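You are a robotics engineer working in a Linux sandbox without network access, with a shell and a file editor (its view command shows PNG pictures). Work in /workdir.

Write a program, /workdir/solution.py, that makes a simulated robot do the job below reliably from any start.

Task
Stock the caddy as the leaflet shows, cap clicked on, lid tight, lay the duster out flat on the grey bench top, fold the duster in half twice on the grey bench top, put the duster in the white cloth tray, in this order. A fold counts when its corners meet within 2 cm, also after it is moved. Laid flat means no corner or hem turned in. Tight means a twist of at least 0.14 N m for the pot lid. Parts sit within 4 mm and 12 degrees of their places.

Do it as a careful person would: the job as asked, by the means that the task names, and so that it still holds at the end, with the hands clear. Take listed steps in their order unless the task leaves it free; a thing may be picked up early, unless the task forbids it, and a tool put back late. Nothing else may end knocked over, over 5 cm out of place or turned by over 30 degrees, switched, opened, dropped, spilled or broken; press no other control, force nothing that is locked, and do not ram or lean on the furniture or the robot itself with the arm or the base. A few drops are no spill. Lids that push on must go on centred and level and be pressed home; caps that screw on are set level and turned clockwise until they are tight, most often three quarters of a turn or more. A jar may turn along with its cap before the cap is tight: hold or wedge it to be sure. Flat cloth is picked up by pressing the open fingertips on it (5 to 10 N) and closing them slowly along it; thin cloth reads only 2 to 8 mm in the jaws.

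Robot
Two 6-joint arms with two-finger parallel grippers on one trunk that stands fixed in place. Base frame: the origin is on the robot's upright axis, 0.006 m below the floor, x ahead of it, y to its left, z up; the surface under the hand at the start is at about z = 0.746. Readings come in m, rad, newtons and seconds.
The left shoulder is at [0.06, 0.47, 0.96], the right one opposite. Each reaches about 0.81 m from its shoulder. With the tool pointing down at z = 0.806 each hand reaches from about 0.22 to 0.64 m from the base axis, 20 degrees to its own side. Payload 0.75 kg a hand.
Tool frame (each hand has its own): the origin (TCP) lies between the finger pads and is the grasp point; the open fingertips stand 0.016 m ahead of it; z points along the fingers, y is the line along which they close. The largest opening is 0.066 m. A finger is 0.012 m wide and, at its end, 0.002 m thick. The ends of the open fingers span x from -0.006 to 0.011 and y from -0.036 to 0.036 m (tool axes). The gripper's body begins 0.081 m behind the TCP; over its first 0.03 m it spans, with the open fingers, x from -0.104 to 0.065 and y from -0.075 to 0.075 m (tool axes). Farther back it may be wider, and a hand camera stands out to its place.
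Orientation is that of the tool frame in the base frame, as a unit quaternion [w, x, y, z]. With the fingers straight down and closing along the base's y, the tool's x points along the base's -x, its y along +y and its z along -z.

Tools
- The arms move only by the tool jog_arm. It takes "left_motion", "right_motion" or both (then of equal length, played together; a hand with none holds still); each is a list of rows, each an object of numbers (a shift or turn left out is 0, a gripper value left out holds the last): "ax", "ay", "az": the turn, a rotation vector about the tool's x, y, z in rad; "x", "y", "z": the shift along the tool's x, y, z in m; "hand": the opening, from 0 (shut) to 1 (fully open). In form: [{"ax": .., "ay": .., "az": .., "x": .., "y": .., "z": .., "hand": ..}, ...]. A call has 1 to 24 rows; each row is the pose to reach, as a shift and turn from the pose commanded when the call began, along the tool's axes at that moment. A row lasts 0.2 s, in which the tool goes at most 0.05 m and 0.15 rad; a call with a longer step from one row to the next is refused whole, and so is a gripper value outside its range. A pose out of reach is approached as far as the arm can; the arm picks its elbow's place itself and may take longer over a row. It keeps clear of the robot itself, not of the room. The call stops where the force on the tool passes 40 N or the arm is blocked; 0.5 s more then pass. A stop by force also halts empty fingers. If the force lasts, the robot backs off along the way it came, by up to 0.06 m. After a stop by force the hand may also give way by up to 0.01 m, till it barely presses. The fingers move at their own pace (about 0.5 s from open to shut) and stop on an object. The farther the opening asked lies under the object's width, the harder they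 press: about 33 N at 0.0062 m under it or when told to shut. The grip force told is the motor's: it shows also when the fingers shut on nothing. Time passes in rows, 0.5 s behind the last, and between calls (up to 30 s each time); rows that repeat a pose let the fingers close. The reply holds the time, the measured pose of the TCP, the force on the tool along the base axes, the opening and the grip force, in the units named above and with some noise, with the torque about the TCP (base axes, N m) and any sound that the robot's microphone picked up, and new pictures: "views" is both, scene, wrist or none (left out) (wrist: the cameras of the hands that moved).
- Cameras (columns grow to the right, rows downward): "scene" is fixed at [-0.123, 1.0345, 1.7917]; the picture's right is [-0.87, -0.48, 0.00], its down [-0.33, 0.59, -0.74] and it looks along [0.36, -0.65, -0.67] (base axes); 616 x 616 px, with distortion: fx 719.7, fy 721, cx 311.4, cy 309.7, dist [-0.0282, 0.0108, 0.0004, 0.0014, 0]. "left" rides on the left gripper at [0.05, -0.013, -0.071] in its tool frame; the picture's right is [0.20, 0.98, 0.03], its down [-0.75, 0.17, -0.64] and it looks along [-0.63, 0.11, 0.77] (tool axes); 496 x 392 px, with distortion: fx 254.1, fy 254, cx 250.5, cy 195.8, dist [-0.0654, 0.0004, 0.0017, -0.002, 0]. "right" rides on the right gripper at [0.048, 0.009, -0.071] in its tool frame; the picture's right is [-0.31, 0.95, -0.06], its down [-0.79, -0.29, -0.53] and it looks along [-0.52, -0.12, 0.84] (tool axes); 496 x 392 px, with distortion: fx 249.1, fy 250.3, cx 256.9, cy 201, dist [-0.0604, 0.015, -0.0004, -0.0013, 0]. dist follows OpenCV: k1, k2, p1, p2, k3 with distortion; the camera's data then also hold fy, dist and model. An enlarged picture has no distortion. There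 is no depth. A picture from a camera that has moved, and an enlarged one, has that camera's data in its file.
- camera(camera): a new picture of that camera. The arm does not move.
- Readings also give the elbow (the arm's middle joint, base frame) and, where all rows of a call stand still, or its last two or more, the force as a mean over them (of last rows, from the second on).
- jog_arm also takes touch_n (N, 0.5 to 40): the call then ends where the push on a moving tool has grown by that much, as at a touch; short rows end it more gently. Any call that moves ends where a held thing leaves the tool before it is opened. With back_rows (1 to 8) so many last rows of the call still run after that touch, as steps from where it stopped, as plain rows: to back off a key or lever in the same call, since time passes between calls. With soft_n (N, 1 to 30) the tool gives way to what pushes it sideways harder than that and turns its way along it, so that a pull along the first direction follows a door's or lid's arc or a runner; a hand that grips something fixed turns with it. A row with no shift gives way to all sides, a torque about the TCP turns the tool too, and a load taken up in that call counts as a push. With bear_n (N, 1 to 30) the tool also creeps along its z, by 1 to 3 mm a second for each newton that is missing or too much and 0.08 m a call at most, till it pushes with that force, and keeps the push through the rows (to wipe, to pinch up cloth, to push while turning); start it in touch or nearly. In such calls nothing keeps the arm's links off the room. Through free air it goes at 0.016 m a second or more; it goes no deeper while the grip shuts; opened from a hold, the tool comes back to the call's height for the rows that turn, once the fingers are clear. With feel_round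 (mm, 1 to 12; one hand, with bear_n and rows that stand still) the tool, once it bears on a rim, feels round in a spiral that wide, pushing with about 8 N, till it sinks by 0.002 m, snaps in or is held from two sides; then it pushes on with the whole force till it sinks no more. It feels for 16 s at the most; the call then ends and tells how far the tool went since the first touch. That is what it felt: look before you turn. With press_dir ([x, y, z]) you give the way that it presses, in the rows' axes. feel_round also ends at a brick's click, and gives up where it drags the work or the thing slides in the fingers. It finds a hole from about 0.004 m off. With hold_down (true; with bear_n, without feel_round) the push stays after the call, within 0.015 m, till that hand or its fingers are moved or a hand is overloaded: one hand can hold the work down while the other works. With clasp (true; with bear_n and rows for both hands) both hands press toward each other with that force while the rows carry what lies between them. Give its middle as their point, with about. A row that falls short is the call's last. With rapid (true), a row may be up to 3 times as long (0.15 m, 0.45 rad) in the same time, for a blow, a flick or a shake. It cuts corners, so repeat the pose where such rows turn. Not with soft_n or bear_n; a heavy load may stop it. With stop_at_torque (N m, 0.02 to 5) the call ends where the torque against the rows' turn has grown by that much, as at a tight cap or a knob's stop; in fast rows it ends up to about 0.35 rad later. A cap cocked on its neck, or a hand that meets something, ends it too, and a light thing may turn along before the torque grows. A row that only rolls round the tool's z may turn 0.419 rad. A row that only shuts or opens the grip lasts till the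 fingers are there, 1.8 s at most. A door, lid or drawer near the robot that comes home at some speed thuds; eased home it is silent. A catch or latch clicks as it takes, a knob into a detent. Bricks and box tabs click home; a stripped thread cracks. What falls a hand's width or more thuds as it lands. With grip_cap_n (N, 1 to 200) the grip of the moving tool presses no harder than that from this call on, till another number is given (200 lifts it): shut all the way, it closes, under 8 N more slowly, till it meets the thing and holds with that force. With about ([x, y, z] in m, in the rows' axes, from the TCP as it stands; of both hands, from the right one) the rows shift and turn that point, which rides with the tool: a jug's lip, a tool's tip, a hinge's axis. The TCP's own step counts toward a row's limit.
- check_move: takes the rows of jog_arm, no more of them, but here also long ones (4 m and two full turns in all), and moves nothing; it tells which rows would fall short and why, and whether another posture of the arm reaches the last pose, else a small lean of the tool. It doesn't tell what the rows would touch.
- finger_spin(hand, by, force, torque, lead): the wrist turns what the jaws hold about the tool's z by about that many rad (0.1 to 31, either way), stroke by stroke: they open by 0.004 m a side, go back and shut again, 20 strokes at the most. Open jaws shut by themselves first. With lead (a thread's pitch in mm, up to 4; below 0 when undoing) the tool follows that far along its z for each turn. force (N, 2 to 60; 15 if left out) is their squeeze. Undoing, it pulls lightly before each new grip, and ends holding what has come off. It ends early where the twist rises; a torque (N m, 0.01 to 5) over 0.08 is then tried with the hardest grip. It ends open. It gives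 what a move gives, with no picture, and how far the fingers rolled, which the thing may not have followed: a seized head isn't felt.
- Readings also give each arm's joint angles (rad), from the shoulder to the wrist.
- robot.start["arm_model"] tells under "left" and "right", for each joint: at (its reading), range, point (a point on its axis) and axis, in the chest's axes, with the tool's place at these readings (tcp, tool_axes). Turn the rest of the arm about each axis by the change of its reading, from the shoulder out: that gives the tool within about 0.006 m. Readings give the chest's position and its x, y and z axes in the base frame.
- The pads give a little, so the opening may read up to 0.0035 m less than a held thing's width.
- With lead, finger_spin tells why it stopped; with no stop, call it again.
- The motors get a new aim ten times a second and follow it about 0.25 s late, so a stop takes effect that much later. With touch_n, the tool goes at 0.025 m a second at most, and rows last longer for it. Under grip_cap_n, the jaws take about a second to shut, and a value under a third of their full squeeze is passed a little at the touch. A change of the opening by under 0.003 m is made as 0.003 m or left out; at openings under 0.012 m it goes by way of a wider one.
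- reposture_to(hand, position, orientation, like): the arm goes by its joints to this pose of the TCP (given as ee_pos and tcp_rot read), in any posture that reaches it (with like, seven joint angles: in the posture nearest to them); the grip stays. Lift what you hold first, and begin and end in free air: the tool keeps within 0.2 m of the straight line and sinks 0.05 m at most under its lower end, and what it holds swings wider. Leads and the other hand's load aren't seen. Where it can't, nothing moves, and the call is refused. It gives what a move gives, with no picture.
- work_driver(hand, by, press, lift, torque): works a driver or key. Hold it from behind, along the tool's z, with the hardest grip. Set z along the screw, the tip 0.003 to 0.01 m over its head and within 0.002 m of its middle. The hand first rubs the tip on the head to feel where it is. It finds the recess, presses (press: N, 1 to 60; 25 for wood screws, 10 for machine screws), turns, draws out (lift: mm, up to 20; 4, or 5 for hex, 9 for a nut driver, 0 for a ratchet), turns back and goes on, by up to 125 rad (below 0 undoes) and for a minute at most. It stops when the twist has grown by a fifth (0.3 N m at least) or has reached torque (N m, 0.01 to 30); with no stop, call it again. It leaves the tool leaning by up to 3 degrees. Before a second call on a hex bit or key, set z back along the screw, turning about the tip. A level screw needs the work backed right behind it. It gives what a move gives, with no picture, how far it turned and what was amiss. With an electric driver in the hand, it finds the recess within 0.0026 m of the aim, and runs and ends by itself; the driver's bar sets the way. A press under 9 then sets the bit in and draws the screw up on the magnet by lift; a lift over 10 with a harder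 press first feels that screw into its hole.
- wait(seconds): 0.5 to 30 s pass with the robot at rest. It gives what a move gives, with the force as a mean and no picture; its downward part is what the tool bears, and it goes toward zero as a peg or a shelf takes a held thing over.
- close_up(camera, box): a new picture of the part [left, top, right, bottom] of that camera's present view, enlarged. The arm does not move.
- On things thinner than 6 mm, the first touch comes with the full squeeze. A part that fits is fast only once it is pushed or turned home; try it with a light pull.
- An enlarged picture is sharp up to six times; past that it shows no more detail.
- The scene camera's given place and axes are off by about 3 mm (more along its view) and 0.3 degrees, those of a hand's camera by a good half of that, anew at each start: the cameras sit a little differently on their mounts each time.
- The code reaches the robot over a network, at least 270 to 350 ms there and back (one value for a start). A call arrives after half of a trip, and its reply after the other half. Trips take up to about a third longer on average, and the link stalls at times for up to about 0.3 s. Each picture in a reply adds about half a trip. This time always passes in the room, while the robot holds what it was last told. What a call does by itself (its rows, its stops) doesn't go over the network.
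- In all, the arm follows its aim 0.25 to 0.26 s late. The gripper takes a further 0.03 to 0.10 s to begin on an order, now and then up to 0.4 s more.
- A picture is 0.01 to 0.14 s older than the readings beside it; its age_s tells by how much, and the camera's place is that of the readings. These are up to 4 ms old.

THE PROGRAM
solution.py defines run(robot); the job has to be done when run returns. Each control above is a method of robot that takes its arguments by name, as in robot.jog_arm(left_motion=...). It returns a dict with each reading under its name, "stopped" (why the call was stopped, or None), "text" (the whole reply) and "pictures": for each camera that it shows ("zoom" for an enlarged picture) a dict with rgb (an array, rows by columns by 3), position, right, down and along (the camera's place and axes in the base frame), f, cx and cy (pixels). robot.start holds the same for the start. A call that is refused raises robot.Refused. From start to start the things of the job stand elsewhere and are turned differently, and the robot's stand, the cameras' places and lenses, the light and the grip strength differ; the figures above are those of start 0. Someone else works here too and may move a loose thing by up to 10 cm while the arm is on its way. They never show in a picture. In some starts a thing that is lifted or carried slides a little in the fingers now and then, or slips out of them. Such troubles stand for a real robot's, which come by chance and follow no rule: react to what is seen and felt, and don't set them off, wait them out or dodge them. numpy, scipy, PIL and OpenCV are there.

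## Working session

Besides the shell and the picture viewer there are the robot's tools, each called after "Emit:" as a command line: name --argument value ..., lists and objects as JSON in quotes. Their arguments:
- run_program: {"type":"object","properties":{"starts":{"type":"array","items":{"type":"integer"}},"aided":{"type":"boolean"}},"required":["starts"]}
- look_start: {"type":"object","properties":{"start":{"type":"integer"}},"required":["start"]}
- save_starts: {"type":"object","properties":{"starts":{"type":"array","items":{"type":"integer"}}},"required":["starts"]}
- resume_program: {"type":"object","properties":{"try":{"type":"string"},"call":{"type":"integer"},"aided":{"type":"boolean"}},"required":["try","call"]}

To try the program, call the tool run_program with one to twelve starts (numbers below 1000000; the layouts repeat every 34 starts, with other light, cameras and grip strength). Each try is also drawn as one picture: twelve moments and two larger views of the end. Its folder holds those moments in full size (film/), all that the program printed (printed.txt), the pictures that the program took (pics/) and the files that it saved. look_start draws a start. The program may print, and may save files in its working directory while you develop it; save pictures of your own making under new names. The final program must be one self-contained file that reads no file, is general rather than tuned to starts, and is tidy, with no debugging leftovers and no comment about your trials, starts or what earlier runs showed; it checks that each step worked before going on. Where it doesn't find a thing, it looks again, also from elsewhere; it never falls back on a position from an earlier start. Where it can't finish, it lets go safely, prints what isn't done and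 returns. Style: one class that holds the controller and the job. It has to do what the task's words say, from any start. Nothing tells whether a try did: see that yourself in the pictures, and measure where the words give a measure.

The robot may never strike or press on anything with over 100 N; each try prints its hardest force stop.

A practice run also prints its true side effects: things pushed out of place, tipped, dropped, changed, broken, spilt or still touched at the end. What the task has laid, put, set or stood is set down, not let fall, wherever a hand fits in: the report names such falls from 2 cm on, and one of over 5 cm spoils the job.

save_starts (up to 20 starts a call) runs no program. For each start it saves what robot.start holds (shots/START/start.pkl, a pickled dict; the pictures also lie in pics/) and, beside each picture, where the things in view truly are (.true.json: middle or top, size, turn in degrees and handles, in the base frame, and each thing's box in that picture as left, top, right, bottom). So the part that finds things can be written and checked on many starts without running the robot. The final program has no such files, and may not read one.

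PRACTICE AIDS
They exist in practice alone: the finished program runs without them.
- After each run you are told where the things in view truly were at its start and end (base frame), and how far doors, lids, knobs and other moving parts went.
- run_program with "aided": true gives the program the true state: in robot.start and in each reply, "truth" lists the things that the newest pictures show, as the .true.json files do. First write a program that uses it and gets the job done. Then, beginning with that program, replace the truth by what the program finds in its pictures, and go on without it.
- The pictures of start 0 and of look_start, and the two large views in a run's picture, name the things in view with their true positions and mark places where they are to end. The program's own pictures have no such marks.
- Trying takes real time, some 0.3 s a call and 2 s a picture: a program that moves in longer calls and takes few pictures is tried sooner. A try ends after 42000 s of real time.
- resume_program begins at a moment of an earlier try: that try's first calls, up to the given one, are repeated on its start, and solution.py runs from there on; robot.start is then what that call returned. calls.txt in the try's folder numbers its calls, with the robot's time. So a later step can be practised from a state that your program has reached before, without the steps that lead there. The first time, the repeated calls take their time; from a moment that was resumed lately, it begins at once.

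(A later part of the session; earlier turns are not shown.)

```bash
cd /workdir && export PYTHONPATH=$PYTHONPATH:. && python - <<'E'
from dev.ed import *
F='70_cloth.py'
sub(F,'''        return [option[1:] for option in sorted(options, key=lambda option: -option[0])]

    def hem_grips''','''        return sorted(options, key=lambda option: -option[0])

    def hem_grips''')
sub(F,'"""Pairs of corners that may end a hem, the likeliest first.','"""Pairs of corners that may end a hem, each behind its score, the likeliest first.')
put(F,'reach_hem','''
    def bring_near(self, rim, corners):
        """Slide and turn the duster as little as it takes to have a hem well in reach; tells whether there was a way."""
        def in_reach(move):
            return self.hem_grips(carry(move, rim), *((carry(move, tip), *(edges @ move[:3, :3].T), square) for tip, *edges, square in corners))

        frame = self.frame_of(rim, EY)
        steps = itertools.product(np.arange(-3, 4) * 0.3, np.arange(-2, 3) * 0.035, np.arange(-3, 4) * 0.04)
        for yaw, x, y in sorted(steps, key=lambda step: length(np.multiply(step, (0.16, 1, 1)))):
            end = shifted(frame @ pose(about_z(yaw), 0), (x, y, 0))
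            moves = [between(frame, end, part) @ inverse(frame) for part in (0.8, 1.0)]
            if self.room_round(carry(moves[1], rim[::8])) > 0.008 and all(map(in_reach, moves)) and self.shift_duster(rim, frame, end):
                return True
        return False

    def reach_hem(self, rim):
        """How to take the best hem, or one that is nearly as good; or None, after a move that brings one into reach or sight."""
        hems = self.hems(rim)[:3]
        score, grips = next(((score, grips) for score, *corners in hems for grips in [self.hem_grips(rim, *corners)] if grips), (-np.inf, None))
        if hems and score < hems[0][0] - 0.4 and self.pulls < 2 and ring_area(rim) > 0.78 * DUSTER_AREA and self.bring_near(rim, hems[0][1:]):
            return None
        if grips:
            return grips
        for near, far in (sorted((corner[0] for corner in corners), key=lambda tip: tip[0]) for _, *corners in hems):
            if far[0] - near[0] > 0.15 and self.pulls < 2:
                return self.draw_corner(rim, [(length(rim - near).argmin(), near + 0.075 * unit((rim.mean(0) - near) * EY))])
        return self.pull_out(rim)
''')
sub(F,'''    # ------------------------------------------------------------ spreading
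''','''    def room_round(self, rim):
        """How much room a rim has from the other things and from falling off the bench."""
        return min(self.bench_margin(rim).min() + 0.012,
                   *(distance_to(name, place, rim).min() for name, place in self.place.items() if name != "duster"))

    def shift_duster(self, rim, frame, end):
        """Slide and turn the duster with both hands on a frame's x axis, as that goes to an end; tells whether they could."""
        moves, way = [between(frame, end, part) @ inverse(frame) for part in (0.5, 1.0)], np.sign(frame[1, 0] + end[1, 0]) * EX
        for apart in (0.11, 0.09):
            pair = self.pair_up({hand: self.stances(hand, carry(frame, -apart * SENSE[hand] * way), ANY_WAY, moves) for hand in HANDS})
            if pair and ring_depth(rim, np.array([tips[:3, 3] for tips in pair[1].values()])).min() > 0.025:
                self.note('SWIVEL', six_of(inverse(frame) @ end)[2], (end - frame)[:2, 3], apart)  #D
                self.take_aim(pair[1], rim)
                self.place["duster"] = end
                self.rub(pair[1], frame, end, 0.03, 3.0)
                return True
        return False

    # ------------------------------------------------------------ spreading
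''')
sub(F,'''            rim = carry(frame, even_ring(box_corners(size)[:4], 0.034))
            room = min(self.bench_margin(rim).min() + 0.012,
                       *(distance_to(name, place, rim).min() for name, place in self.place.items() if name != "duster"))
''','''            room = self.room_round(carry(frame, even_ring(box_corners(size)[:4], 0.034)))
''')
E
python dev/show.py ring_depth bench_margin rim_box; python build.py -
cat > tmp/u2.py <<'E'
from dev.util import *
import re
for d in sorted(sum((glob.glob(f'runs/{g}') for g in ('126_*','128_*','129_*','133_*','134_*','140_*')),[])):
    if not os.path.exists(d+'/notes.txt'): continue
    T=open(d+'/notes.txt').read().split('\n');V_=None
    for l in T:
        if '] SWIVEL' in l:
            n=int(l[1:l.index(' ')])
            if not os.path.exists(f'{d}/state_{n}_seen.pkl'): continue
            j=Dev.__new__(Dev);j.__dict__.update(pickle.load(open(f'{d}/state_{n}_seen.pkl','rb')));j.note=lambda *a:0
            V_=V_ or views(d[5:]);vs=[load(V_[k]) for k in (n-1,n)];g=level_grid(flat(j.place['duster'][:3,3])+j.level*UP,.3,.0015);rim=rim_of(np.maximum(j.cloth_chart(vs,g+.002*UP),0),g)
            frame = j.frame_of(rim, j.place["duster"][:3, 0] if j.folds else max(np.diff(rim_box(rim), axis=0), key=length))
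            try: goal = j.folding_place(frame[:3, 3])
            except Exception as e: print(d,n,e);continue
            if not j.folds: goal = goal @ pose(about_z(np.copysign(np.pi / 2, frame[:3, 0] @ goal[:3, 1])), 0)
            sw=np.vstack([carry(between(frame,goal,p)@inverse(frame),rim[::4]) for p in np.linspace(0,1,9)])
            print(d[5:],n,j.folds,np.round(frame[:2,3],2),np.round(goal[:2,3],2),round(six_of(inverse(frame)@goal)[2],2),'bench',round(j.bench_margin(sw).min()*1e3),{k:round(distance_to(k,j.place[k],sw).min()*1e3) for k in ('leaflet','caddy','tray','rest') if k in j.place})
E
python tmp/u2.py
```

```text
def ring_depth(ring, points):
    """How far points lie inside a closed line."""
    return np.array([cv2.pointPolygonTest(ring[:, :2].astype(np.float32), point[:2].tolist(), True) for point in points])
    def bench_margin(self, spots):
        """How far places lie inside the bench's edges."""
        x, y, _ = np.moveaxis(carry(inverse(self.bench), spots), -1, 0)
        return np.minimum(-outside_box(x, y, BENCH_SIZE) - 0.01, spots[..., 0] - PLATFORM_EDGE - 0.04)
def rim_box(rim):
    """The four-sided figure whose sides run along most of a rim, anticlockwise, a long side first."""
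    box = np.c_[cv2.boxPoints(cv2.minAreaRect(rim[:, :2].astype(np.float32))), np.full(4, rim[0, 2])]
    box = box[::1 if ring_area(box) > 0 else -1]
    nearest = segment_gap(rim[:, None], box, np.roll(box, -1, 0)).argmin(1)
    lines = []
    for side in range(4):
        points = np.vstack([rim[nearest == side], box[side], box[(side + 1) % 4]])
        dx, dy, x, y = cv2.fitLine(1000 * points[:, :2].astype(np.float32), cv2.DIST_HUBER, 0, 0.01, 0.001).ravel()
        lines.append([dy, -dx, (dx * y - dy * x) / 1000])
    meets = np.cross(np.roll(lines, 1, 0), lines)
    box[:, :2] = meets[:, :2] / meets[:, 2:]
    return np.roll(box, int(length(box[1] - box[0]) < length(box[2] - box[1])), 0)
UNKNOWN in_tool
unused: {'work'} set()
126_start103 551 1 [0.44 0.08] [0.45 0.  ] 1.58 bench 8 {'leaflet': 36, 'caddy': 44, 'tray': 106, 'rest': 55}
126_start111 501 1 [0.49 0.04] [0.47 0.  ] 1.66 bench 11 {'leaflet': 71, 'caddy': 130, 'tray': 99, 'rest': 76}
126_start113 570 1 [0.42 0.04] [0.4 0. ] 1.56 bench 6 {'leaflet': 33, 'caddy': 89, 'tray': 113, 'rest': 43}
128_start114 707 1 [0.44 0.03] [0.44 0.  ] 1.59 bench -3 {'leaflet': 26, 'caddy': 152, 'tray': 54, 'rest': 80}
128_start117 554 1 [ 0.5  -0.04] [0.48 0.  ] 1.47 bench 13 {'leaflet': 51, 'caddy': 120, 'tray': 88, 'rest': 128}
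128_start118 651 1 [0.5  0.02] [0.48 0.  ] 1.52 bench 21 {'leaflet': 61, 'caddy': 103, 'tray': 18, 'rest': 151}
128_start119 518 1 [0.47 0.01] [0.42 0.  ] 1.49 bench 21 {'leaflet': 86, 'caddy': 182, 'tray': 78, 'rest': 223}
128_start120 675 1 [0.47 0.02] [0.48 0.  ] 1.67 bench 5 {'leaflet': 77, 'caddy': 39, 'tray': 85, 'rest': 35}
128_start122 557 1 [0.46 0.08] [0.45 0.05] 1.44 bench 11 {'leaflet': 39, 'caddy': 114, 'tray': 37, 'rest': 147}
128_start123 640 1 [0.44 0.02] [0.44 0.  ] 1.55 bench 15 {'leaflet': 56, 'caddy': 102, 'tray': 107, 'rest': 34}
128_start125 538 1 [ 0.47 -0.03] [0.45 0.  ] 1.49 bench 9 {'leaflet': 46, 'caddy': 149, 'tray': 95, 'rest': 84}
129_start126 528 1 [ 0.45 -0.03] [ 0.45 -0.02] 1.71 bench -5 {'leaflet': 7, 'caddy': 133, 'tray': 24, 'rest': 123}
129_start127 578 1 [ 0.47 -0.06] [ 0.45 -0.05] 1.51 bench 18 {'leaflet': 76, 'caddy': 137, 'tray': 77, 'rest': 141}
129_start129 596 1 [0.44 0.01] [0.45 0.  ] 1.54 bench 7 {'leaflet': 29, 'caddy': 137, 'tray': 56, 'rest': 71}
129_start130 553 1 [ 0.44 -0.02] [0.44 0.  ] 1.54 bench -5 {'leaflet': 9, 'caddy': 125, 'tray': 54, 'rest': 98}
129_start131 567 1 [ 0.46 -0.1 ] [ 0.44 -0.05] 1.74 bench 18 {'leaflet': 58, 'caddy': 81, 'tray': 129, 'rest': 42}
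129_start132 583 1 [ 0.47 -0.09] [ 0.48 -0.05] 1.71 bench 3 {'leaflet': 81, 'caddy': 127, 'tray': 51, 'rest': 100}
129_start134 721 1 [ 0.47 -0.06] [ 0.47 -0.05] 1.64 bench 18 {'leaflet': 21, 'caddy': 87, 'tray': 103, 'rest': 64}
129_start135 596 1 [0.45 0.01] [0.42 0.  ] 1.57 bench 13 {'leaflet': 52, 'caddy': 144, 'tray': 60, 'rest': 161}
129_start155 582 1 [ 0.48 -0.01] [0.47 0.  ] 1.45 bench 19 {'leaflet': 50, 'caddy': 146, 'tray': 76, 'rest': 112}
133_start136 539 1 [ 0.47 -0.05] [0.45 0.  ] 1.47 bench 14 {'leaflet': 22, 'caddy': 136, 'tray': 42, 'rest': 90}
133_start139 733 1 [ 0.45 -0.04] [0.44 0.  ] 1.53 bench 18 {'leaflet': 35, 'caddy': 139, 'tray': 63, 'rest': 120}
133_start140 552 1 [ 0.46 -0.01] [0.44 0.  ] 1.66 bench 11 {'leaflet': 75, 'caddy': 162, 'tray': 40, 'rest': 117}
133_start141 591 1 [ 0.45 -0.03] [0.44 0.  ] 1.57 bench 4 {'leaflet': 38, 'caddy': 91, 'tray': 27, 'rest': 145}
133_start142 589 1 [ 0.48 -0.02] [0.47 0.  ] 1.56 bench 11 {'leaflet': 37, 'caddy': 138, 'tray': 123, 'rest': 101}
133_start143 627 1 [ 0.49 -0.07] [0.45 0.  ] 1.47 bench 6 {'leaflet': 25, 'caddy': 99, 'tray': 91, 'rest': 98}
133_start147 697 1 [0.42 0.06] [0.42 0.  ] 1.55 bench -11 {'leaflet': 29, 'caddy': 78, 'tray': 127, 'rest': 52}
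133_start167 583 1 [0.45 0.1 ] [0.44 0.05] 1.48 bench 4 {'leaflet': 44, 'caddy': 147, 'tray': 41, 'rest': 67}
133_start167 593 1 [0.44 0.06] [0.44 0.05] 0.66 bench 5 {'leaflet': 50, 'caddy': 218, 'tray': 31, 'rest': 117}
133_start189 630 1 [ 0.47 -0.08] [ 0.47 -0.08] 1.64 bench 18 {'leaflet': 47, 'caddy': 130, 'tray': 84, 'rest': 140}
140_start148 448 0 [ 0.42 -0.02] [0.42 0.04] -1.46 bench -48 {'leaflet': 22, 'caddy': 116, 'tray': 15, 'rest': 31}
140_start148 537 1 [0.44 0.03] [0.44 0.  ] 1.54 bench -3 {'leaflet': 27, 'caddy': 141, 'tray': 53, 'rest': 77}
140_start149 519 1 [0.44 0.07] [0.42 0.  ] 1.56 bench 16 {'leaflet': 87, 'caddy': 106, 'tray': 13, 'rest': 100}
140_start150 1231 1 [0.44 0.03] [0.44 0.  ] 1.53 bench -8 {'leaflet': 1, 'caddy': 88, 'tray': 24, 'rest': 139}
140_start151 572 1 [ 0.49 -0.04] [ 0.48 -0.05] 1.55 bench 16 {'leaflet': 63, 'caddy': 120, 'tray': 85, 'rest': 128}
140_start152 650 1 [0.47 0.01] [0.47 0.  ] 1.51 bench 3 {'leaflet': 75, 'caddy': 122, 'tray': 25, 'rest': 140}
140_start153 498 1 [0.47 0.05] [0.47 0.  ] 1.44 bench 6 {'leaflet': 38, 'caddy': 145, 'tray': 106, 'rest': 265}
140_start156 560 1 [0.45 0.02] [0.45 0.  ] 1.56 bench 6 {'leaflet': 73, 'caddy': 114, 'tray': 30, 'rest': 136}
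140_start157 518 1 [0.45 0.02] [0.44 0.  ] 1.58 bench 14 {'leaflet': 48, 'caddy': 90, 'tray': 109, 'rest': 42}
140_start158 507 1 [0.46 0.01] [0.44 0.  ] 1.45 bench 20 {'leaflet': 60, 'caddy': 120, 'tray': 34, 'rest': 128}
140_start180 466 1 [ 0.43 -0.01] [0.42 0.  ] 1.56 bench 10 {'leaflet': 70, 'caddy': 75, 'tray': 80, 'rest': 48}
```

```bash
cd /workdir && export PYTHONPATH=$PYTHONPATH:. && python - <<'E'
from dev.ed import *
F='70_cloth.py'
put(F,'room_round','''
    def room_round(self, rim, spare=0.012):
        """How much room a rim has from the other things, and from the bench's margin if it may pass that by so much."""
        return min(self.bench_margin(rim).min() + spare,
                   *(distance_to(name, place, rim).min() for name, place in self.place.items() if name != "duster"))
''')
put(F,'swivel','''
    def swivel(self, rim):
        """Slide and turn the duster toward the place for its next fold; in two goes if its corners would brush something."""
        def room(end):
            return self.room_round(np.vstack([carry(between(frame, end, part) @ inverse(frame), rim) for part in np.arange(1, 7) / 6]), 0.09)

        frame = self.frame_of(rim, self.place["duster"][:3, 0] if self.folds else max(np.diff(rim_box(rim), axis=0), key=length))
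        goal = self.folding_place(frame[:3, 3])
        if not self.folds:
            goal = goal @ pose(about_z(np.copysign(np.pi / 2, frame[:3, 0] @ goal[:3, 1])), 0)
        ends = [pose(between(frame, goal, part)[:3, :3], goal[:3, 3] - back * EX)
                for part, back in ((1.0, 0.0), (0.6, 0.0), (0.6, 0.02), (0.6, 0.045), (0.3, 0.0))]
        if not any(self.shift_duster(rim, frame, end) for end in sorted(ends[:4], key=lambda end: -min(room(end), 0.004)) + ends[4:]):
            raise RuntimeError("the duster is out of reach")
''')
sub(F,'''            if self.room_round(carry(moves[1], rim[::8])) > 0.008 and all(map(in_reach, moves)) and self.shift_duster(rim, frame, end):
                return True
''','''            if self.room_round(carry(moves[1], rim[::8])) > 0.008 and all(map(in_reach, moves)) and self.shift_duster(rim, frame, end):
                self.pulls += 1
                return True
''')
E
python build.py -
cat > tmp/u1.py <<'E'
from dev.util import *
import time
D=pickle.load(open('tmp/unreach.pkl','rb'))
for d,n,rim,cs in D:
    j=Dev.__new__(Dev);j.__dict__.update(pickle.load(open(f'{d}/state_{n}_seen.pkl','rb')));out=[];j.note=lambda *a:a[0]=='SWIVEL' and out.append([np.round(x,2) for x in a[1:]])
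    if ring_area(rim)<.78*DUSTER_AREA: continue
    j.take_aim=j.rub=lambda *a:0
    t=time.time();r=j.bring_near(rim,cs)
    print(d[5:],n,np.round(cs[0][0][:2],2),np.round(cs[1][0][:2],2),r,out,round(time.time()-t))
E
python tmp/u1.py
```

```text
UNKNOWN in_tool
unused: {'work'} set()
126_start102 496 [ 0.28 -0.16] [ 0.62 -0.11] True [[np.float64(-0.3), array([0.  , 0.08]), np.float64(0.11)]] 3
126_start106 401 [ 0.39 -0.29] [ 0.62 -0.15] True [[np.float64(-0.6), array([0.  , 0.12]), np.float64(0.11)]] 9
126_start110 629 [0.51 0.01] [ 0.25 -0.06] True [[np.float64(0.0), array([0.  , 0.08]), np.float64(0.11)]] 4
126_start110 639 [0.47 0.01] [ 0.23 -0.11] True [[np.float64(0.3), array([0.04, 0.04]), np.float64(0.11)]] 4
126_start110 649 [ 0.59 -0.27] [ 0.42 -0.  ] False [] 10
126_start110 659 [0.49 0.03] [ 0.24 -0.06] True [[np.float64(0.0), array([0.  , 0.04]), np.float64(0.11)]] 2
126_start110 684 [ 0.62 -0.3 ] [0.5  0.03] False [] 7
129_start126 453 [ 0.28 -0.2 ] [ 0.55 -0.19] True [[np.float64(-0.3), array([0.04, 0.  ]), np.float64(0.11)]] 2
129_start127 445 [0.49 0.13] [0.22 0.08] True [[np.float64(0.0), array([0.04, 0.  ]), np.float64(0.11)]] 2
129_start129 448 [0.54 0.16] [0.28 0.2 ] True [[np.float64(0.3), array([0.04, 0.  ]), np.float64(0.11)]] 3
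129_start135 489 [0.53 0.16] [0.27 0.18] True [[np.float64(0.0), array([ 0.  , -0.04]), np.float64(0.11)]] 2
129_start137 455 [0.53 0.21] [0.27 0.2 ] True [[np.float64(0.3), array([0.04, 0.  ]), np.float64(0.11)]] 3
133_start138 563 [0.59 0.12] [0.24 0.15] True [[np.float64(0.0), array([ 0.  , -0.04]), np.float64(0.11)]] 2
133_start138 572 [ 0.22 -0.13] [ 0.57 -0.15] True [[np.float64(0.0), array([0.04, 0.  ]), np.float64(0.11)]] 2
133_start138 779 [ 0.27 -0.2 ] [ 0.53 -0.19] True [[np.float64(-0.3), array([0.04, 0.04]), np.float64(0.11)]] 4
133_start138 809 [ 0.27 -0.19] [ 0.53 -0.2 ] True [[np.float64(-0.3), array([0.04, 0.04]), np.float64(0.11)]] 4
133_start139 523 [ 0.28 -0.23] [ 0.54 -0.24] True [[np.float64(-0.3), array([0.04, 0.  ]), np.float64(0.11)]] 3
133_start139 553 [ 0.28 -0.22] [ 0.55 -0.23] True [[np.float64(-0.3), array([0.04, 0.  ]), np.float64(0.11)]] 3
133_start139 583 [ 0.28 -0.22] [ 0.55 -0.23] True [[np.float64(-0.3), array([0.04, 0.  ]), np.float64(0.11)]] 4
133_start139 643 [ 0.28 -0.22] [ 0.55 -0.23] True [[np.float64(-0.3), array([0.04, 0.  ]), np.float64(0.11)]] 3
133_start143 526 [ 0.27 -0.23] [ 0.53 -0.19] True [[np.float64(-0.3), array([0.07, 0.04]), np.float64(0.11)]] 4
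133_start147 481 [0.53 0.2 ] [0.27 0.22] True [[np.float64(0.3), array([0.07, 0.  ]), np.float64(0.11)]] 4
133_start147 537 [0.53 0.23] [0.27 0.23] True [[np.float64(0.6), array([ 0.07, -0.04]), np.float64(0.11)]] 5
133_start167 501 [0.53 0.21] [0.27 0.25] True [[np.float64(0.6), array([0.07, 0.  ]), np.float64(0.11)]] 5
140_start148 458 [0.51 0.22] [0.25 0.18] True [[np.float64(0.0), array([ 0.  , -0.04]), np.float64(0.11)]] 2
140_start149 445 [0.49 0.19] [0.22 0.2 ] False [] 4
140_start150 861 [0.6  0.15] [0.25 0.15] False [] 0
140_start150 921 [ 0.3  -0.15] [ 0.56 -0.14] True [[np.float64(0.0), array([0.  , 0.04]), np.float64(0.11)]] 2
140_start154 468 [0.6  0.18] [0.33 0.22] True [[np.float64(0.6), array([0.07, 0.  ]), np.float64(0.11)]] 4
140_start154 492 [0.61 0.18] [0.35 0.22] True [[np.float64(0.6), array([0.07, 0.  ]), np.float64(0.11)]] 4
140_start154 524 [0.65 0.07] [0.31 0.16] True [[np.float64(0.6), array([0.07, 0.04]), np.float64(0.11)]] 3
140_start154 533 [0.64 0.08] [0.29 0.13] True [[np.float64(0.6), array([0.07, 0.  ]), np.float64(0.09)]] 4
140_start154 542 [0.63 0.09] [0.28 0.11] True [[np.float64(0.3), array([0.07, 0.08]), np.float64(0.09)]] 4
140_start154 638 [0.61 0.2 ] [0.35 0.23] True [[np.float64(0.6), array([0.07, 0.  ]), np.float64(0.11)]] 4
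```

```bash
cd /workdir && export PYTHONPATH=$PYTHONPATH:. && python build.py tmp/y4.py && grep -n "limit" dev/harness.py | head
```

```text
UNKNOWN in_tool
unused: {'work'} set()
28:        if name == 'seen' and not self.folds and time.time() - self.t0 > V.get('limit', 1e9): raise KeyError('time')
```

Emit:
run_program --starts '[203,209,201,205,211,154,150,138,139,137,147,167]' --aided true

```text
start 203: the program ran to its end; ended at 2618 s after 1328 calls; force stops 2, the hardest at 55 N; side effects: none; picture: runs/147_start203/film.png
truly, at the start (base frame, m): care caddy middle [0.427, -0.04, 0.764], turned -99.0 degrees; spray can middle [0.558, -0.057, 0.8], turned -17.0 degrees; grease pot middle [0.295, -0.044, 0.775], turned 94.0 degrees; oil bottle middle [0.5, 0.133, 0.799], turned 1.0 degrees; wire brush middle [0.306, -0.659, 0.768], turned -90.0 degrees; brass rod middle [0.262, -0.669, 0.767], turned -92.0 degrees; polishing stone middle [0.217, -0.675, 0.767], turned -94.0 degrees; can cap middle [0.338, -0.217, 0.763], turned -137.0 degrees; pot lid middle [0.41, -0.2, 0.756], turned -177.0 degrees; duster middle [0.457, -0.394, 0.767], its own corners [[0.408, -0.315, 0.75], [0.354, -0.417, 0.753], [0.512, -0.412, 0.75], [0.531, -0.275, 0.75]], 32% lying open; grey bench top top [0.528, -0.363, 0.749], turned -95.0 degrees; white cloth tray top [0.573, -0.664, 0.753], turned -110.0 degrees; tool rest middle [0.251, -0.686, 0.755], turned -87.0 degrees; leaflet middle [0.766, -0.13, 0.882], turned -97.0 degrees
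truly, at the end (base frame, m): care caddy middle [0.56, -0.246, 0.764], turned 177.0 degrees; spray can middle [0.622, -0.267, 0.807], turned -93.0 degrees; grease pot middle [0.5, -0.261, 0.782], turned -126.0 degrees; oil bottle middle [0.563, -0.264, 0.806], turned 14.0 degrees; wire brush middle [0.632, -0.212, 0.812], turned 132.0 degrees; brass rod middle [0.574, -0.22, 0.811], turned 177.0 degrees; polishing stone middle [0.515, -0.215, 0.805], turned -3.0 degrees; can cap middle [0.622, -0.267, 0.85], turned 98.0 degrees; pot lid middle [0.5, -0.261, 0.806], turned -104.0 degrees; duster middle [0.448, 0.074, 0.752], its own corners [[0.244, -0.001, 0.757], [0.559, -0.048, 0.75], [0.599, 0.144, 0.75], [0.324, 0.253, 0.754]], 94% lying open; grey bench top top [0.528, -0.363, 0.749], turned -95.0 degrees; white cloth tray top [0.573, -0.664, 0.753], turned -110.0 degrees; cloth tray middle [0.573, -0.664, 0.762], turned -110.0 degrees; tool rest middle [0.279, -0.68, 0.755], turned -84.0 degrees
Stopped: 'time'. Not done: lay out and fold the duster; put the duster in the tray; put the caddy back.

start 209: the program ran to its end; ended at 1304 s after 699 calls; force stops 0; side effects: none; picture: runs/147_start209/film.png
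truly, at the start (base frame, m): care caddy middle [0.59, 0.26, 0.757], turned -99.0 degrees; spray can middle [0.504, 0.235, 0.792], turned -144.0 degrees; grease pot middle [0.334, 0.009, 0.768], turned 47.0 degrees; oil bottle middle [0.426, 0.236, 0.792], turned -5.0 degrees; wire brush middle [0.337, -0.472, 0.758], turned 47.0 degrees; brass rod middle [0.3, -0.447, 0.757], turned 47.0 degrees; polishing stone middle [0.266, -0.418, 0.756], turned 47.0 degrees; can cap middle [0.42, 0.083, 0.755], turned 64.0 degrees; pot lid middle [0.515, 0.058, 0.748], turned -77.0 degrees; duster middle [0.461, -0.173, 0.759], its own corners [[0.348, -0.135, 0.743], [0.388, -0.242, 0.745], [0.538, -0.148, 0.743], [0.459, -0.051, 0.743]], 32% lying open; grey bench top top [0.573, -0.142, 0.742], turned -96.0 degrees; white cloth tray top [0.609, -0.366, 0.746], turned -101.0 degrees; tool rest middle [0.334, -0.408, 0.748], turned -133.0 degrees; cloth tray middle [0.609, -0.366, 0.754], turned -101.0 degrees
truly, at the end (base frame, m): care caddy middle [0.604, 0.258, 0.757], turned -105.0 degrees; spray can middle [0.638, 0.315, 0.799], turned -140.0 degrees; grease pot middle [0.605, 0.196, 0.775], turned 15.0 degrees; oil bottle middle [0.623, 0.257, 0.799], turned 71.0 degrees; wire brush middle [0.59, 0.327, 0.805], turned 5.0 degrees; brass rod middle [0.574, 0.271, 0.804], turned -69.0 degrees; polishing stone middle [0.557, 0.21, 0.799], turned -14.0 degrees; can cap middle [0.638, 0.315, 0.843], turned 87.0 degrees; pot lid middle [0.605, 0.196, 0.799], turned 44.0 degrees; duster middle [0.596, -0.371, 0.75], its own corners [[0.552, -0.268, 0.75], [0.551, -0.279, 0.748], [0.551, -0.277, 0.747], [0.548, -0.281, 0.761]], 27% lying open; grey bench top top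 [0.573, -0.142, 0.742], turned -96.0 degrees; white cloth tray top [0.609, -0.366, 0.746], turned -101.0 degrees; cloth tray middle [0.609, -0.366, 0.754], turned -101.0 degrees; tool rest middle [0.334, -0.408, 0.748], turned -133.0 degrees

start 201: the program ran to its end; ended at 1433 s after 728 calls; force stops 0; side effects: none; picture: runs/147_start201/film.png
truly, at the start (base frame, m): care caddy middle [0.618, 0.186, 0.754], turned -55.0 degrees; spray can middle [0.617, 0.462, 0.789], turned -55.0 degrees; grease pot middle [0.425, 0.191, 0.765], turned 18.0 degrees; oil bottle middle [0.396, 0.321, 0.789], turned 83.0 degrees; wire brush middle [0.422, -0.24, 0.757], turned 108.0 degrees; brass rod middle [0.366, -0.245, 0.757], turned -68.0 degrees; polishing stone middle [0.313, -0.239, 0.755], turned -72.0 degrees; can cap middle [0.47, 0.106, 0.752], turned 114.0 degrees; pot lid middle [0.355, 0.198, 0.745], turned 79.0 degrees; duster middle [0.524, -0.08, 0.756], its own corners [[0.447, -0.025, 0.739], [0.443, -0.142, 0.739], [0.6, -0.078, 0.739], [0.559, 0.03, 0.739]], 30% lying open; grey bench top top [0.625, -0.055, 0.739], turned -95.0 degrees; white cloth tray top [0.647, -0.334, 0.743], turned -108.0 degrees; tool rest middle [0.376, -0.262, 0.745], turned -72.0 degrees
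truly, at the end (base frame, m): care caddy middle [0.556, 0.321, 0.754], turned -45.0 degrees; spray can middle [0.523, 0.379, 0.796], turned -111.0 degrees; grease pot middle [0.61, 0.29, 0.772], turned 38.0 degrees; oil bottle middle [0.567, 0.337, 0.796], turned -120.0 degrees; wire brush middle [0.49, 0.344, 0.801], turned -31.0 degrees; brass rod middle [0.531, 0.303, 0.801], turned -29.0 degrees; polishing stone middle [0.576, 0.256, 0.796], turned 44.0 degrees; can cap middle [0.523, 0.379, 0.84], turned 101.0 degrees; pot lid middle [0.61, 0.29, 0.795], turned 108.0 degrees; duster middle [0.639, -0.339, 0.746], its own corners [[0.604, -0.235, 0.749], [0.606, -0.237, 0.744], [0.602, -0.237, 0.743], [0.597, -0.244, 0.751]], 26% lying open; grey bench top top [0.625, -0.055, 0.739], turned -95.0 degrees; white cloth tray top [0.647, -0.334, 0.743], turned -108.0 degrees; cloth tray middle [0.647, -0.334, 0.751], turned -108.0 degrees; tool rest middle [0.374, -0.262, 0.745], turned -72.0 degrees

start 205: the program ran to its end; ended at 1351 s after 703 calls; force stops 0; side effects: none; picture: runs/147_start205/film.png
truly, at the start (base frame, m): care caddy middle [0.512, 0.262, 0.749], turned -91.0 degrees; spray can middle [0.389, 0.443, 0.785], turned -151.0 degrees; grease pot middle [0.376, 0.179, 0.76], turned 153.0 degrees; oil bottle middle [0.534, 0.446, 0.785], turned 115.0 degrees; wire brush middle [0.391, -0.237, 0.753], turned -106.0 degrees; brass rod middle [0.348, -0.22, 0.752], turned 78.0 degrees; polishing stone middle [0.302, -0.239, 0.749], turned 76.0 degrees; can cap middle [0.351, 0.036, 0.748], turned 99.0 degrees; pot lid middle [0.379, -0.071, 0.741], turned 28.0 degrees; duster middle [0.553, -0.023, 0.752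], its own corners [[0.468, 0.041, 0.735], [0.476, -0.074, 0.753], [0.621, -0.033, 0.735], [0.596, 0.089, 0.735]], 29% lying open; white cloth tray top [0.531, -0.371, 0.738], turned -106.0 degrees; tool rest middle [0.348, -0.195, 0.74], turned -104.0 degrees; cloth tray middle [0.531, -0.371, 0.747], turned -106.0 degrees
truly, at the end (base frame, m): care caddy middle [0.542, 0.254, 0.749], turned -109.0 degrees; spray can middle [0.579, 0.309, 0.792], turned 172.0 degrees; grease pot middle [0.539, 0.193, 0.767], turned -48.0 degrees; oil bottle middle [0.561, 0.253, 0.792], turned 21.0 degrees; wire brush middle [0.533, 0.325, 0.797], turned -26.0 degrees; brass rod middle [0.514, 0.269, 0.796], turned -12.0 degrees; polishing stone middle [0.495, 0.211, 0.791], turned -18.0 degrees; can cap middle [0.579, 0.309, 0.836], turned 114.0 degrees; pot lid middle [0.539, 0.193, 0.791], turned 96.0 degrees; duster middle [0.528, -0.386, 0.743], its own corners [[0.494, -0.282, 0.739], [0.491, -0.292, 0.741], [0.49, -0.293, 0.739], [0.488, -0.288, 0.748]], 26% lying open; grey bench top top [0.593, -0.043, 0.734], turned -88.0 degrees; white cloth tray top [0.531, -0.371, 0.738], turned -106.0 degrees; cloth tray middle [0.531, -0.371, 0.747], turned -106.0 degrees; tool rest middle [0.35, -0.194, 0.74], turned -105.0 degrees

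start 211: the program ran to its end; ended at 1716 s after 901 calls; force stops 0; side effects: none; picture: runs/147_start211/film.png
truly, at the start (base frame, m): care caddy middle [0.524, 0.152, 0.747], turned -134.0 degrees; spray can middle [0.293, 0.064, 0.782], turned -52.0 degrees; grease pot middle [0.481, 0.358, 0.758], turned 159.0 degrees; oil bottle middle [0.299, -0.055, 0.782], turned -91.0 degrees; wire brush middle [0.409, -0.434, 0.751], turned 73.0 degrees; brass rod middle [0.354, -0.463, 0.75], turned 40.0 degrees; polishing stone middle [0.309, -0.467, 0.738], turned 35.0 degrees; can cap middle [0.35, 0.148, 0.745], turned 16.0 degrees; pot lid middle [0.397, -0.056, 0.738], turned -134.0 degrees; duster middle [0.565, -0.128, 0.748], its own corners [[0.438, -0.088, 0.733], [0.487, -0.194, 0.733], [0.644, -0.129, 0.733], [0.592, 0.0, 0.733]], 31% lying open; grey bench top top [0.61, -0.132, 0.732], turned -90.0 degrees; white cloth tray top [0.637, -0.463, 0.736], turned -91.0 degrees; tool rest middle [0.403, -0.42, 0.738], turned -69.0 degrees; cloth tray middle [0.637, -0.463, 0.744], turned -91.0 degrees
truly, at the end (base frame, m): care caddy middle [0.526, 0.135, 0.747], turned -131.0 degrees; spray can middle [0.582, 0.172, 0.789], turned -42.0 degrees; grease pot middle [0.5, 0.079, 0.765], turned 42.0 degrees; oil bottle middle [0.542, 0.126, 0.789], turned -1.0 degrees; wire brush middle [0.545, 0.203, 0.795], turned -31.0 degrees; brass rod middle [0.504, 0.155, 0.794], turned -59.0 degrees; polishing stone middle [0.463, 0.111, 0.789], turned 48.0 degrees; can cap middle [0.582, 0.172, 0.833], turned 13.0 degrees; pot lid middle [0.5, 0.079, 0.789], turned 50.0 degrees; duster middle [0.632, -0.466, 0.74], its own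 corners [[0.573, -0.374, 0.741], [0.571, -0.378, 0.739], [0.572, -0.382, 0.737], [0.57, -0.385, 0.748]], 26% lying open; grey bench top top [0.61, -0.132, 0.732], turned -90.0 degrees; white cloth tray top [0.637, -0.463, 0.736], turned -91.0 degrees; cloth tray middle [0.637, -0.463, 0.744], turned -91.0 degrees; tool rest middle [0.403, -0.42, 0.738], turned -69.0 degrees

start 154: the program ran to its end; ended at 1386 s after 733 calls; force stops 0; side effects: none; picture: runs/147_start154/film.png
truly, at the start (base frame, m): care caddy middle [0.677, 0.264, 0.75], turned -112.0 degrees; spray can middle [0.394, 0.281, 0.786], turned -112.0 degrees; grease pot middle [0.512, 0.337, 0.761], turned -109.0 degrees; oil bottle middle [0.427, 0.118, 0.786], turned -106.0 degrees; wire brush middle [0.401, -0.224, 0.755], turned -82.0 degrees; brass rod middle [0.358, -0.212, 0.751], turned -82.0 degrees; polishing stone middle [0.315, -0.198, 0.741], turned -170.0 degrees; can cap middle [0.623, 0.112, 0.749], turned -90.0 degrees; pot lid middle [0.408, 0.374, 0.742], turned -120.0 degrees; duster middle [0.557, -0.104, 0.753], its own corners [[0.514, -0.011, 0.739], [0.455, -0.128, 0.737], [0.632, -0.146, 0.736], [0.649, -0.021, 0.746]], 29% lying open; grey bench top top [0.625, -0.054, 0.736], turned -97.0 degrees; white cloth tray top [0.636, -0.376, 0.739], turned -92.0 degrees; tool rest middle [0.399, -0.255, 0.741], turned -82.0 degrees
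truly, at the end (base frame, m): care caddy middle [0.667, 0.275, 0.75], turned -106.0 degrees; spray can middle [0.701, 0.332, 0.793], turned 140.0 degrees; grease pot middle [0.667, 0.214, 0.768], turned 75.0 degrees; oil bottle middle [0.686, 0.274, 0.793], turned -145.0 degrees; wire brush middle [0.654, 0.345, 0.798], turned 85.0 degrees; brass rod middle [0.639, 0.289, 0.797], turned 73.0 degrees; polishing stone middle [0.619, 0.229, 0.792], turned 165.0 degrees; can cap middle [0.701, 0.332, 0.837], turned -95.0 degrees; pot lid middle [0.667, 0.214, 0.792], turned -61.0 degrees; duster middle [0.632, -0.381, 0.744], its own corners [[0.567, -0.291, 0.744], [0.57, -0.297, 0.742], [0.569, -0.298, 0.741], [0.564, -0.303, 0.746]], 26% lying open; grey bench top top [0.625, -0.054, 0.736], turned -97.0 degrees; white cloth tray top [0.636, -0.376, 0.739], turned -92.0 degrees; cloth tray middle [0.636, -0.376, 0.748], turned -92.0 degrees; tool rest middle [0.394, -0.253, 0.741], turned -80.0 degrees

start 150: the program ran to its end; ended at 1356 s after 759 calls; force stops 0; side effects: none; picture: runs/147_start150/film.png
truly, at the start (base frame, m): care caddy middle [0.53, 0.322, 0.746], turned -97.0 degrees; spray can middle [0.305, 0.151, 0.782], turned -79.0 degrees; grease pot middle [0.288, -0.022, 0.757], turned 130.0 degrees; oil bottle middle [0.423, 0.102, 0.781], turned -22.0 degrees; wire brush middle [0.338, -0.376, 0.75], turned -35.0 degrees; brass rod middle [0.295, -0.381, 0.749], turned 9.0 degrees; polishing stone middle [0.237, -0.381, 0.737], turned 7.0 degrees; can cap middle [0.56, 0.122, 0.745], turned 124.0 degrees; pot lid middle [0.261, 0.222, 0.738], turned -107.0 degrees; duster middle [0.452, -0.062, 0.751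], its own corners [[0.359, -0.017, 0.732], [0.386, -0.123, 0.746], [0.515, -0.054, 0.732], [0.496, 0.059, 0.739]], 24% lying open; grey bench top top [0.55, -0.061, 0.731], turned -89.0 degrees; white cloth tray top [0.572, -0.325, 0.735], turned -116.0 degrees; tool rest middle [0.319, -0.362, 0.737], turned -35.0 degrees; cloth tray middle [0.572, -0.325, 0.744], turned -116.0 degrees
truly, at the end (base frame, m): care caddy middle [0.544, 0.317, 0.746], turned -114.0 degrees; spray can middle [0.586, 0.368, 0.789], turned -52.0 degrees; grease pot middle [0.535, 0.256, 0.764], turned -78.0 degrees; oil bottle middle [0.563, 0.313, 0.788], turned -67.0 degrees; wire brush middle [0.542, 0.387, 0.794], turned 68.0 degrees; brass rod middle [0.519, 0.334, 0.793], turned 57.0 degrees; polishing stone middle [0.491, 0.278, 0.788], turned 156.0 degrees; can cap middle [0.586, 0.368, 0.832], turned 139.0 degrees; pot lid middle [0.535, 0.256, 0.788], turned -46.0 degrees; duster middle [0.567, -0.326, 0.74], its own corners [[0.54, -0.218, 0.741], [0.549, -0.221, 0.736], [0.536, -0.226, 0.736], [0.544, -0.232, 0.749]], 27% lying open; grey bench top top [0.55, -0.061, 0.731], turned -89.0 degrees; white cloth tray top [0.572, -0.325, 0.735], turned -116.0 degrees; cloth tray middle [0.572, -0.325, 0.744], turned -116.0 degrees; tool rest middle [0.338, -0.356, 0.737], turned -32.0 degrees

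start 138: the program ran to its end; ended at 1439 s after 782 calls; force stops 0; side effects: none; picture: runs/147_start138/film.png
truly, at the start (base frame, m): care caddy middle [0.539, 0.125, 0.749], turned 73.0 degrees; spray can middle [0.279, 0.244, 0.785], turned -31.0 degrees; grease pot middle [0.565, 0.261, 0.76], turned -95.0 degrees; oil bottle middle [0.491, 0.307, 0.784], turned -130.0 degrees; wire brush middle [0.338, -0.409, 0.748], turned -113.0 degrees; brass rod middle [0.312, -0.421, 0.752], turned -119.0 degrees; polishing stone middle [0.273, -0.429, 0.748], turned 64.0 degrees; can cap middle [0.334, 0.07, 0.747], turned -27.0 degrees; pot lid middle [0.303, -0.064, 0.74], turned -66.0 degrees; duster middle [0.46, -0.123, 0.753], its own corners [[0.376, -0.062, 0.735], [0.371, -0.173, 0.736], [0.54, -0.131, 0.735], [0.522, -0.009, 0.74]], 27% lying open; white cloth tray top [0.553, -0.366, 0.738], turned -108.0 degrees; tool rest middle [0.3, -0.386, 0.74], turned -116.0 degrees; cloth tray middle [0.553, -0.366, 0.746], turned -108.0 degrees
truly, at the end (base frame, m): care caddy middle [0.515, 0.138, 0.749], turned 77.0 degrees; spray can middle [0.484, 0.079, 0.792], turned -40.0 degrees; grease pot middle [0.511, 0.2, 0.767], turned 66.0 degrees; oil bottle middle [0.497, 0.138, 0.791], turned -174.0 degrees; wire brush middle [0.531, 0.068, 0.797], turned -57.0 degrees; brass rod middle [0.544, 0.126, 0.796], turned 66.0 degrees; polishing stone middle [0.561, 0.19, 0.791], turned 78.0 degrees; can cap middle [0.484, 0.079, 0.835], turned -28.0 degrees; pot lid middle [0.511, 0.2, 0.791], turned 42.0 degrees; duster middle [0.548, -0.377, 0.742], its own corners [[0.523, -0.271, 0.744], [0.526, -0.273, 0.74], [0.522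, -0.273, 0.739], [0.516, -0.281, 0.749]], 26% lying open; grey bench top top [0.556, -0.123, 0.734], turned -91.0 degrees; white cloth tray top [0.553, -0.366, 0.738], turned -108.0 degrees; cloth tray middle [0.553, -0.366, 0.746], turned -108.0 degrees; tool rest middle [0.299, -0.386, 0.74], turned -117.0 degrees

start 139: the program ran to its end; ended at 1461 s after 758 calls; force stops 0; side effects: none; picture: runs/147_start139/film.png
truly, at the start (base frame, m): care caddy middle [0.56, 0.248, 0.757], turned -86.0 degrees; spray can middle [0.459, 0.28, 0.792], turned -164.0 degrees; grease pot middle [0.317, 0.144, 0.768], turned 140.0 degrees; oil bottle middle [0.421, 0.415, 0.792], turned -47.0 degrees; wire brush middle [0.373, -0.386, 0.761], turned 16.0 degrees; brass rod middle [0.33, -0.399, 0.76], turned 158.0 degrees; polishing stone middle [0.287, -0.408, 0.754], turned -22.0 degrees; can cap middle [0.299, 0.298, 0.755], turned -24.0 degrees; pot lid middle [0.598, 0.078, 0.748], turned -112.0 degrees; duster middle [0.517, -0.079, 0.76], its own corners [[0.454, -0.006, 0.743], [0.416, -0.115, 0.743], [0.597, -0.098, 0.743], [0.584, 0.037, 0.743]], 30% lying open; white cloth tray top [0.659, -0.365, 0.746], turned -108.0 degrees; tool rest middle [0.355, -0.406, 0.748], turned -22.0 degrees; cloth tray middle [0.659, -0.365, 0.754], turned -108.0 degrees
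truly, at the end (base frame, m): care caddy middle [0.597, 0.371, 0.757], turned -84.0 degrees; spray can middle [0.608, 0.436, 0.799], turned -158.0 degrees; grease pot middle [0.619, 0.313, 0.775], turned -37.0 degrees; oil bottle middle [0.613, 0.378, 0.799], turned -111.0 degrees; wire brush middle [0.558, 0.43, 0.805], turned 144.0 degrees; brass rod middle [0.568, 0.377, 0.804], turned 64.0 degrees; polishing stone middle [0.568, 0.322, 0.798], turned -173.0 degrees; can cap middle [0.608, 0.436, 0.843], turned -7.0 degrees; pot lid middle [0.619, 0.313, 0.799], turned 71.0 degrees; duster middle [0.658, -0.37, 0.75], its own corners [[0.614, -0.274, 0.749], [0.623, -0.274, 0.754], [0.625, -0.27, 0.753], [0.624, -0.268, 0.75]], 27% lying open; grey bench top top [0.573, -0.073, 0.742], turned -91.0 degrees; white cloth tray top [0.659, -0.365, 0.746], turned -108.0 degrees; tool rest middle [0.364, -0.403, 0.748], turned -21.0 degrees; cloth tray middle [0.659, -0.365, 0.754], turned -108.0 degrees; leaflet middle [0.781, 0.25, 0.874], turned -99.0 degrees
Stopped: something is in the hand's way. Not done: put the caddy back.

start 137: the program ran to its end; ended at 2354 s after 1287 calls; force stops 0; side effects: none; picture: runs/147_start137/film.png
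truly, at the start (base frame, m): care caddy middle [0.513, 0.212, 0.756], turned -91.0 degrees; spray can middle [0.39, 0.393, 0.792], turned -151.0 degrees; grease pot middle [0.378, 0.129, 0.767], turned 153.0 degrees; oil bottle middle [0.536, 0.396, 0.791], turned 115.0 degrees; wire brush middle [0.392, -0.287, 0.76], turned -106.0 degrees; brass rod middle [0.349, -0.27, 0.759], turned 78.0 degrees; polishing stone middle [0.304, -0.289, 0.755], turned 76.0 degrees; can cap middle [0.353, -0.014, 0.754], turned 99.0 degrees; pot lid middle [0.381, -0.121, 0.747], turned 28.0 degrees; duster middle [0.554, -0.073, 0.759], its own corners [[0.469, -0.009, 0.742], [0.477, -0.124, 0.759], [0.623, -0.083, 0.742], [0.597, 0.039, 0.742]], 29% lying open; white cloth tray top [0.532, -0.421, 0.745], turned -106.0 degrees; tool rest middle [0.35, -0.245, 0.747], turned -104.0 degrees; cloth tray middle [0.532, -0.421, 0.753], turned -106.0 degrees
truly, at the end (base frame, m): care caddy middle [0.588, 0.318, 0.756], turned -100.0 degrees; spray can middle [0.617, 0.378, 0.799], turned -165.0 degrees; grease pot middle [0.596, 0.257, 0.774], turned -32.0 degrees; oil bottle middle [0.606, 0.32, 0.798], turned 33.0 degrees; wire brush middle [0.567, 0.386, 0.804], turned -20.0 degrees; brass rod middle [0.556, 0.327, 0.803], turned -15.0 degrees; polishing stone middle [0.546, 0.267, 0.798], turned -11.0 degrees; can cap middle [0.617, 0.378, 0.842], turned 132.0 degrees; pot lid middle [0.596, 0.257, 0.798], turned -163.0 degrees; duster middle [0.395, -0.004, 0.743], its own corners [[0.324, 0.159, 0.742], [0.258, -0.146, 0.742], [0.485, -0.164, 0.742], [0.541, 0.15, 0.746]], 94% lying open; grey bench top top [0.595, -0.093, 0.741], turned -88.0 degrees; white cloth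 tray top [0.532, -0.421, 0.745], turned -106.0 degrees; cloth tray middle [0.532, -0.421, 0.753], turned -106.0 degrees; tool rest middle [0.348, -0.246, 0.747], turned -105.0 degrees
Stopped: 'time'. Not done: lay out and fold the duster; put the duster in the tray; put the caddy back.

start 147: the program ran to its end; ended at 1810 s after 920 calls; force stops 0; side effects: none; picture: runs/147_start147/film.png
truly, at the start (base frame, m): care caddy middle [0.56, 0.292, 0.745], turned -86.0 degrees; spray can middle [0.35, 0.332, 0.781], turned -1.0 degrees; grease pot middle [0.4, 0.181, 0.756], turned -61.0 degrees; oil bottle middle [0.41, 0.07, 0.78], turned 102.0 degrees; wire brush middle [0.35, -0.285, 0.749], turned 117.0 degrees; brass rod middle [0.291, -0.304, 0.748], turned 100.0 degrees; polishing stone middle [0.239, -0.301, 0.736], turned 7.0 degrees; can cap middle [0.433, 0.276, 0.744], turned 25.0 degrees; pot lid middle [0.555, 0.141, 0.736], turned 148.0 degrees; duster middle [0.428, -0.028, 0.749], its own corners [[0.34, 0.032, 0.731], [0.33, -0.066, 0.737], [0.518, -0.013, 0.731], [0.427, 0.072, 0.765]], 30% lying open; grey bench top top [0.553, -0.052, 0.73], turned -96.0 degrees; white cloth tray top [0.491, -0.425, 0.734], turned -117.0 degrees; tool rest middle [0.32, -0.263, 0.736], turned -57.0 degrees; cloth tray middle [0.491, -0.425, 0.743], turned -117.0 degrees
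truly, at the end (base frame, m): care caddy middle [0.567, 0.288, 0.745], turned -84.0 degrees; spray can middle [0.577, 0.354, 0.788], turned 7.0 degrees; grease pot middle [0.592, 0.231, 0.763], turned 122.0 degrees; oil bottle middle [0.586, 0.294, 0.787], turned 100.0 degrees; wire brush middle [0.528, 0.349, 0.793], turned 41.0 degrees; brass rod middle [0.534, 0.29, 0.792], turned 73.0 degrees; polishing stone middle [0.543, 0.227, 0.787], turned -85.0 degrees; can cap middle [0.577, 0.354, 0.831], turned 29.0 degrees; pot lid middle [0.592, 0.231, 0.787], turned -68.0 degrees; duster middle [0.479, -0.429, 0.738], its own corners [[0.466, -0.326, 0.739], [0.462, -0.33, 0.749], [0.473, -0.32, 0.739], [0.465, -0.326, 0.741]], 26% lying open; grey bench top top [0.553, -0.052, 0.73], turned -96.0 degrees; white cloth tray top [0.491, -0.425, 0.734], turned -117.0 degrees; cloth tray middle [0.491, -0.425, 0.743], turned -117.0 degrees; tool rest middle [0.36, -0.259, 0.736], turned -59.0 degrees

start 167: the program ran to its end; ended at 1736 s after 893 calls; force stops 0; side effects: none; picture: runs/147_start167/film.png
truly, at the start (base frame, m): care caddy middle [0.573, 0.24, 0.747], turned -55.0 degrees; spray can middle [0.572, 0.517, 0.783], turned -55.0 degrees; grease pot middle [0.38, 0.246, 0.758], turned 18.0 degrees; oil bottle middle [0.351, 0.375, 0.782], turned 83.0 degrees; wire brush middle [0.377, -0.185, 0.751], turned 108.0 degrees; brass rod middle [0.321, -0.19, 0.75], turned -68.0 degrees; polishing stone middle [0.268, -0.184, 0.748], turned -72.0 degrees; can cap middle [0.425, 0.16, 0.745], turned 114.0 degrees; pot lid middle [0.31, 0.252, 0.738], turned 79.0 degrees; duster middle [0.479, -0.026, 0.75], its own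 corners [[0.402, 0.03, 0.733], [0.398, -0.087, 0.733], [0.555, -0.024, 0.733], [0.514, 0.084, 0.733]], 30% lying open; grey bench top top [0.58, -0.001, 0.732], turned -95.0 degrees; white cloth tray top [0.602, -0.279, 0.736], turned -108.0 degrees; tool rest middle [0.331, -0.207, 0.738], turned -72.0 degrees; cloth tray middle [0.602, -0.279, 0.744], turned -108.0 degrees; leaflet middle [0.802, 0.222, 0.865], turned -97.0 degrees
truly, at the end (base frame, m): care caddy middle [0.626, 0.286, 0.747], turned -84.0 degrees; spray can middle [0.638, 0.352, 0.79], turned -116.0 degrees; grease pot middle [0.65, 0.231, 0.765], turned -116.0 degrees; oil bottle middle [0.645, 0.292, 0.789], turned 27.0 degrees; wire brush middle [0.589, 0.347, 0.795], turned -84.0 degrees; brass rod middle [0.595, 0.289, 0.794], turned -81.0 degrees; polishing stone middle [0.602, 0.224, 0.789], turned 6.0 degrees; can cap middle [0.638, 0.352, 0.833], turned 98.0 degrees; pot lid middle [0.65, 0.231, 0.789], turned -59.0 degrees; duster middle [0.595, -0.289, 0.74], its own corners [[0.552, -0.188, 0.738], [0.561, -0.191, 0.743], [0.556, -0.193, 0.743], [0.557, -0.19, 0.737]], 26% lying open; grey bench top top [0.58, -0.001, 0.732], turned -95.0 degrees; white cloth tray top [0.602, -0.279, 0.736], turned -108.0 degrees; cloth tray middle [0.602, -0.279, 0.744], turned -108.0 degrees; tool rest middle [0.33, -0.208, 0.738], turned -72.0 degrees
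```

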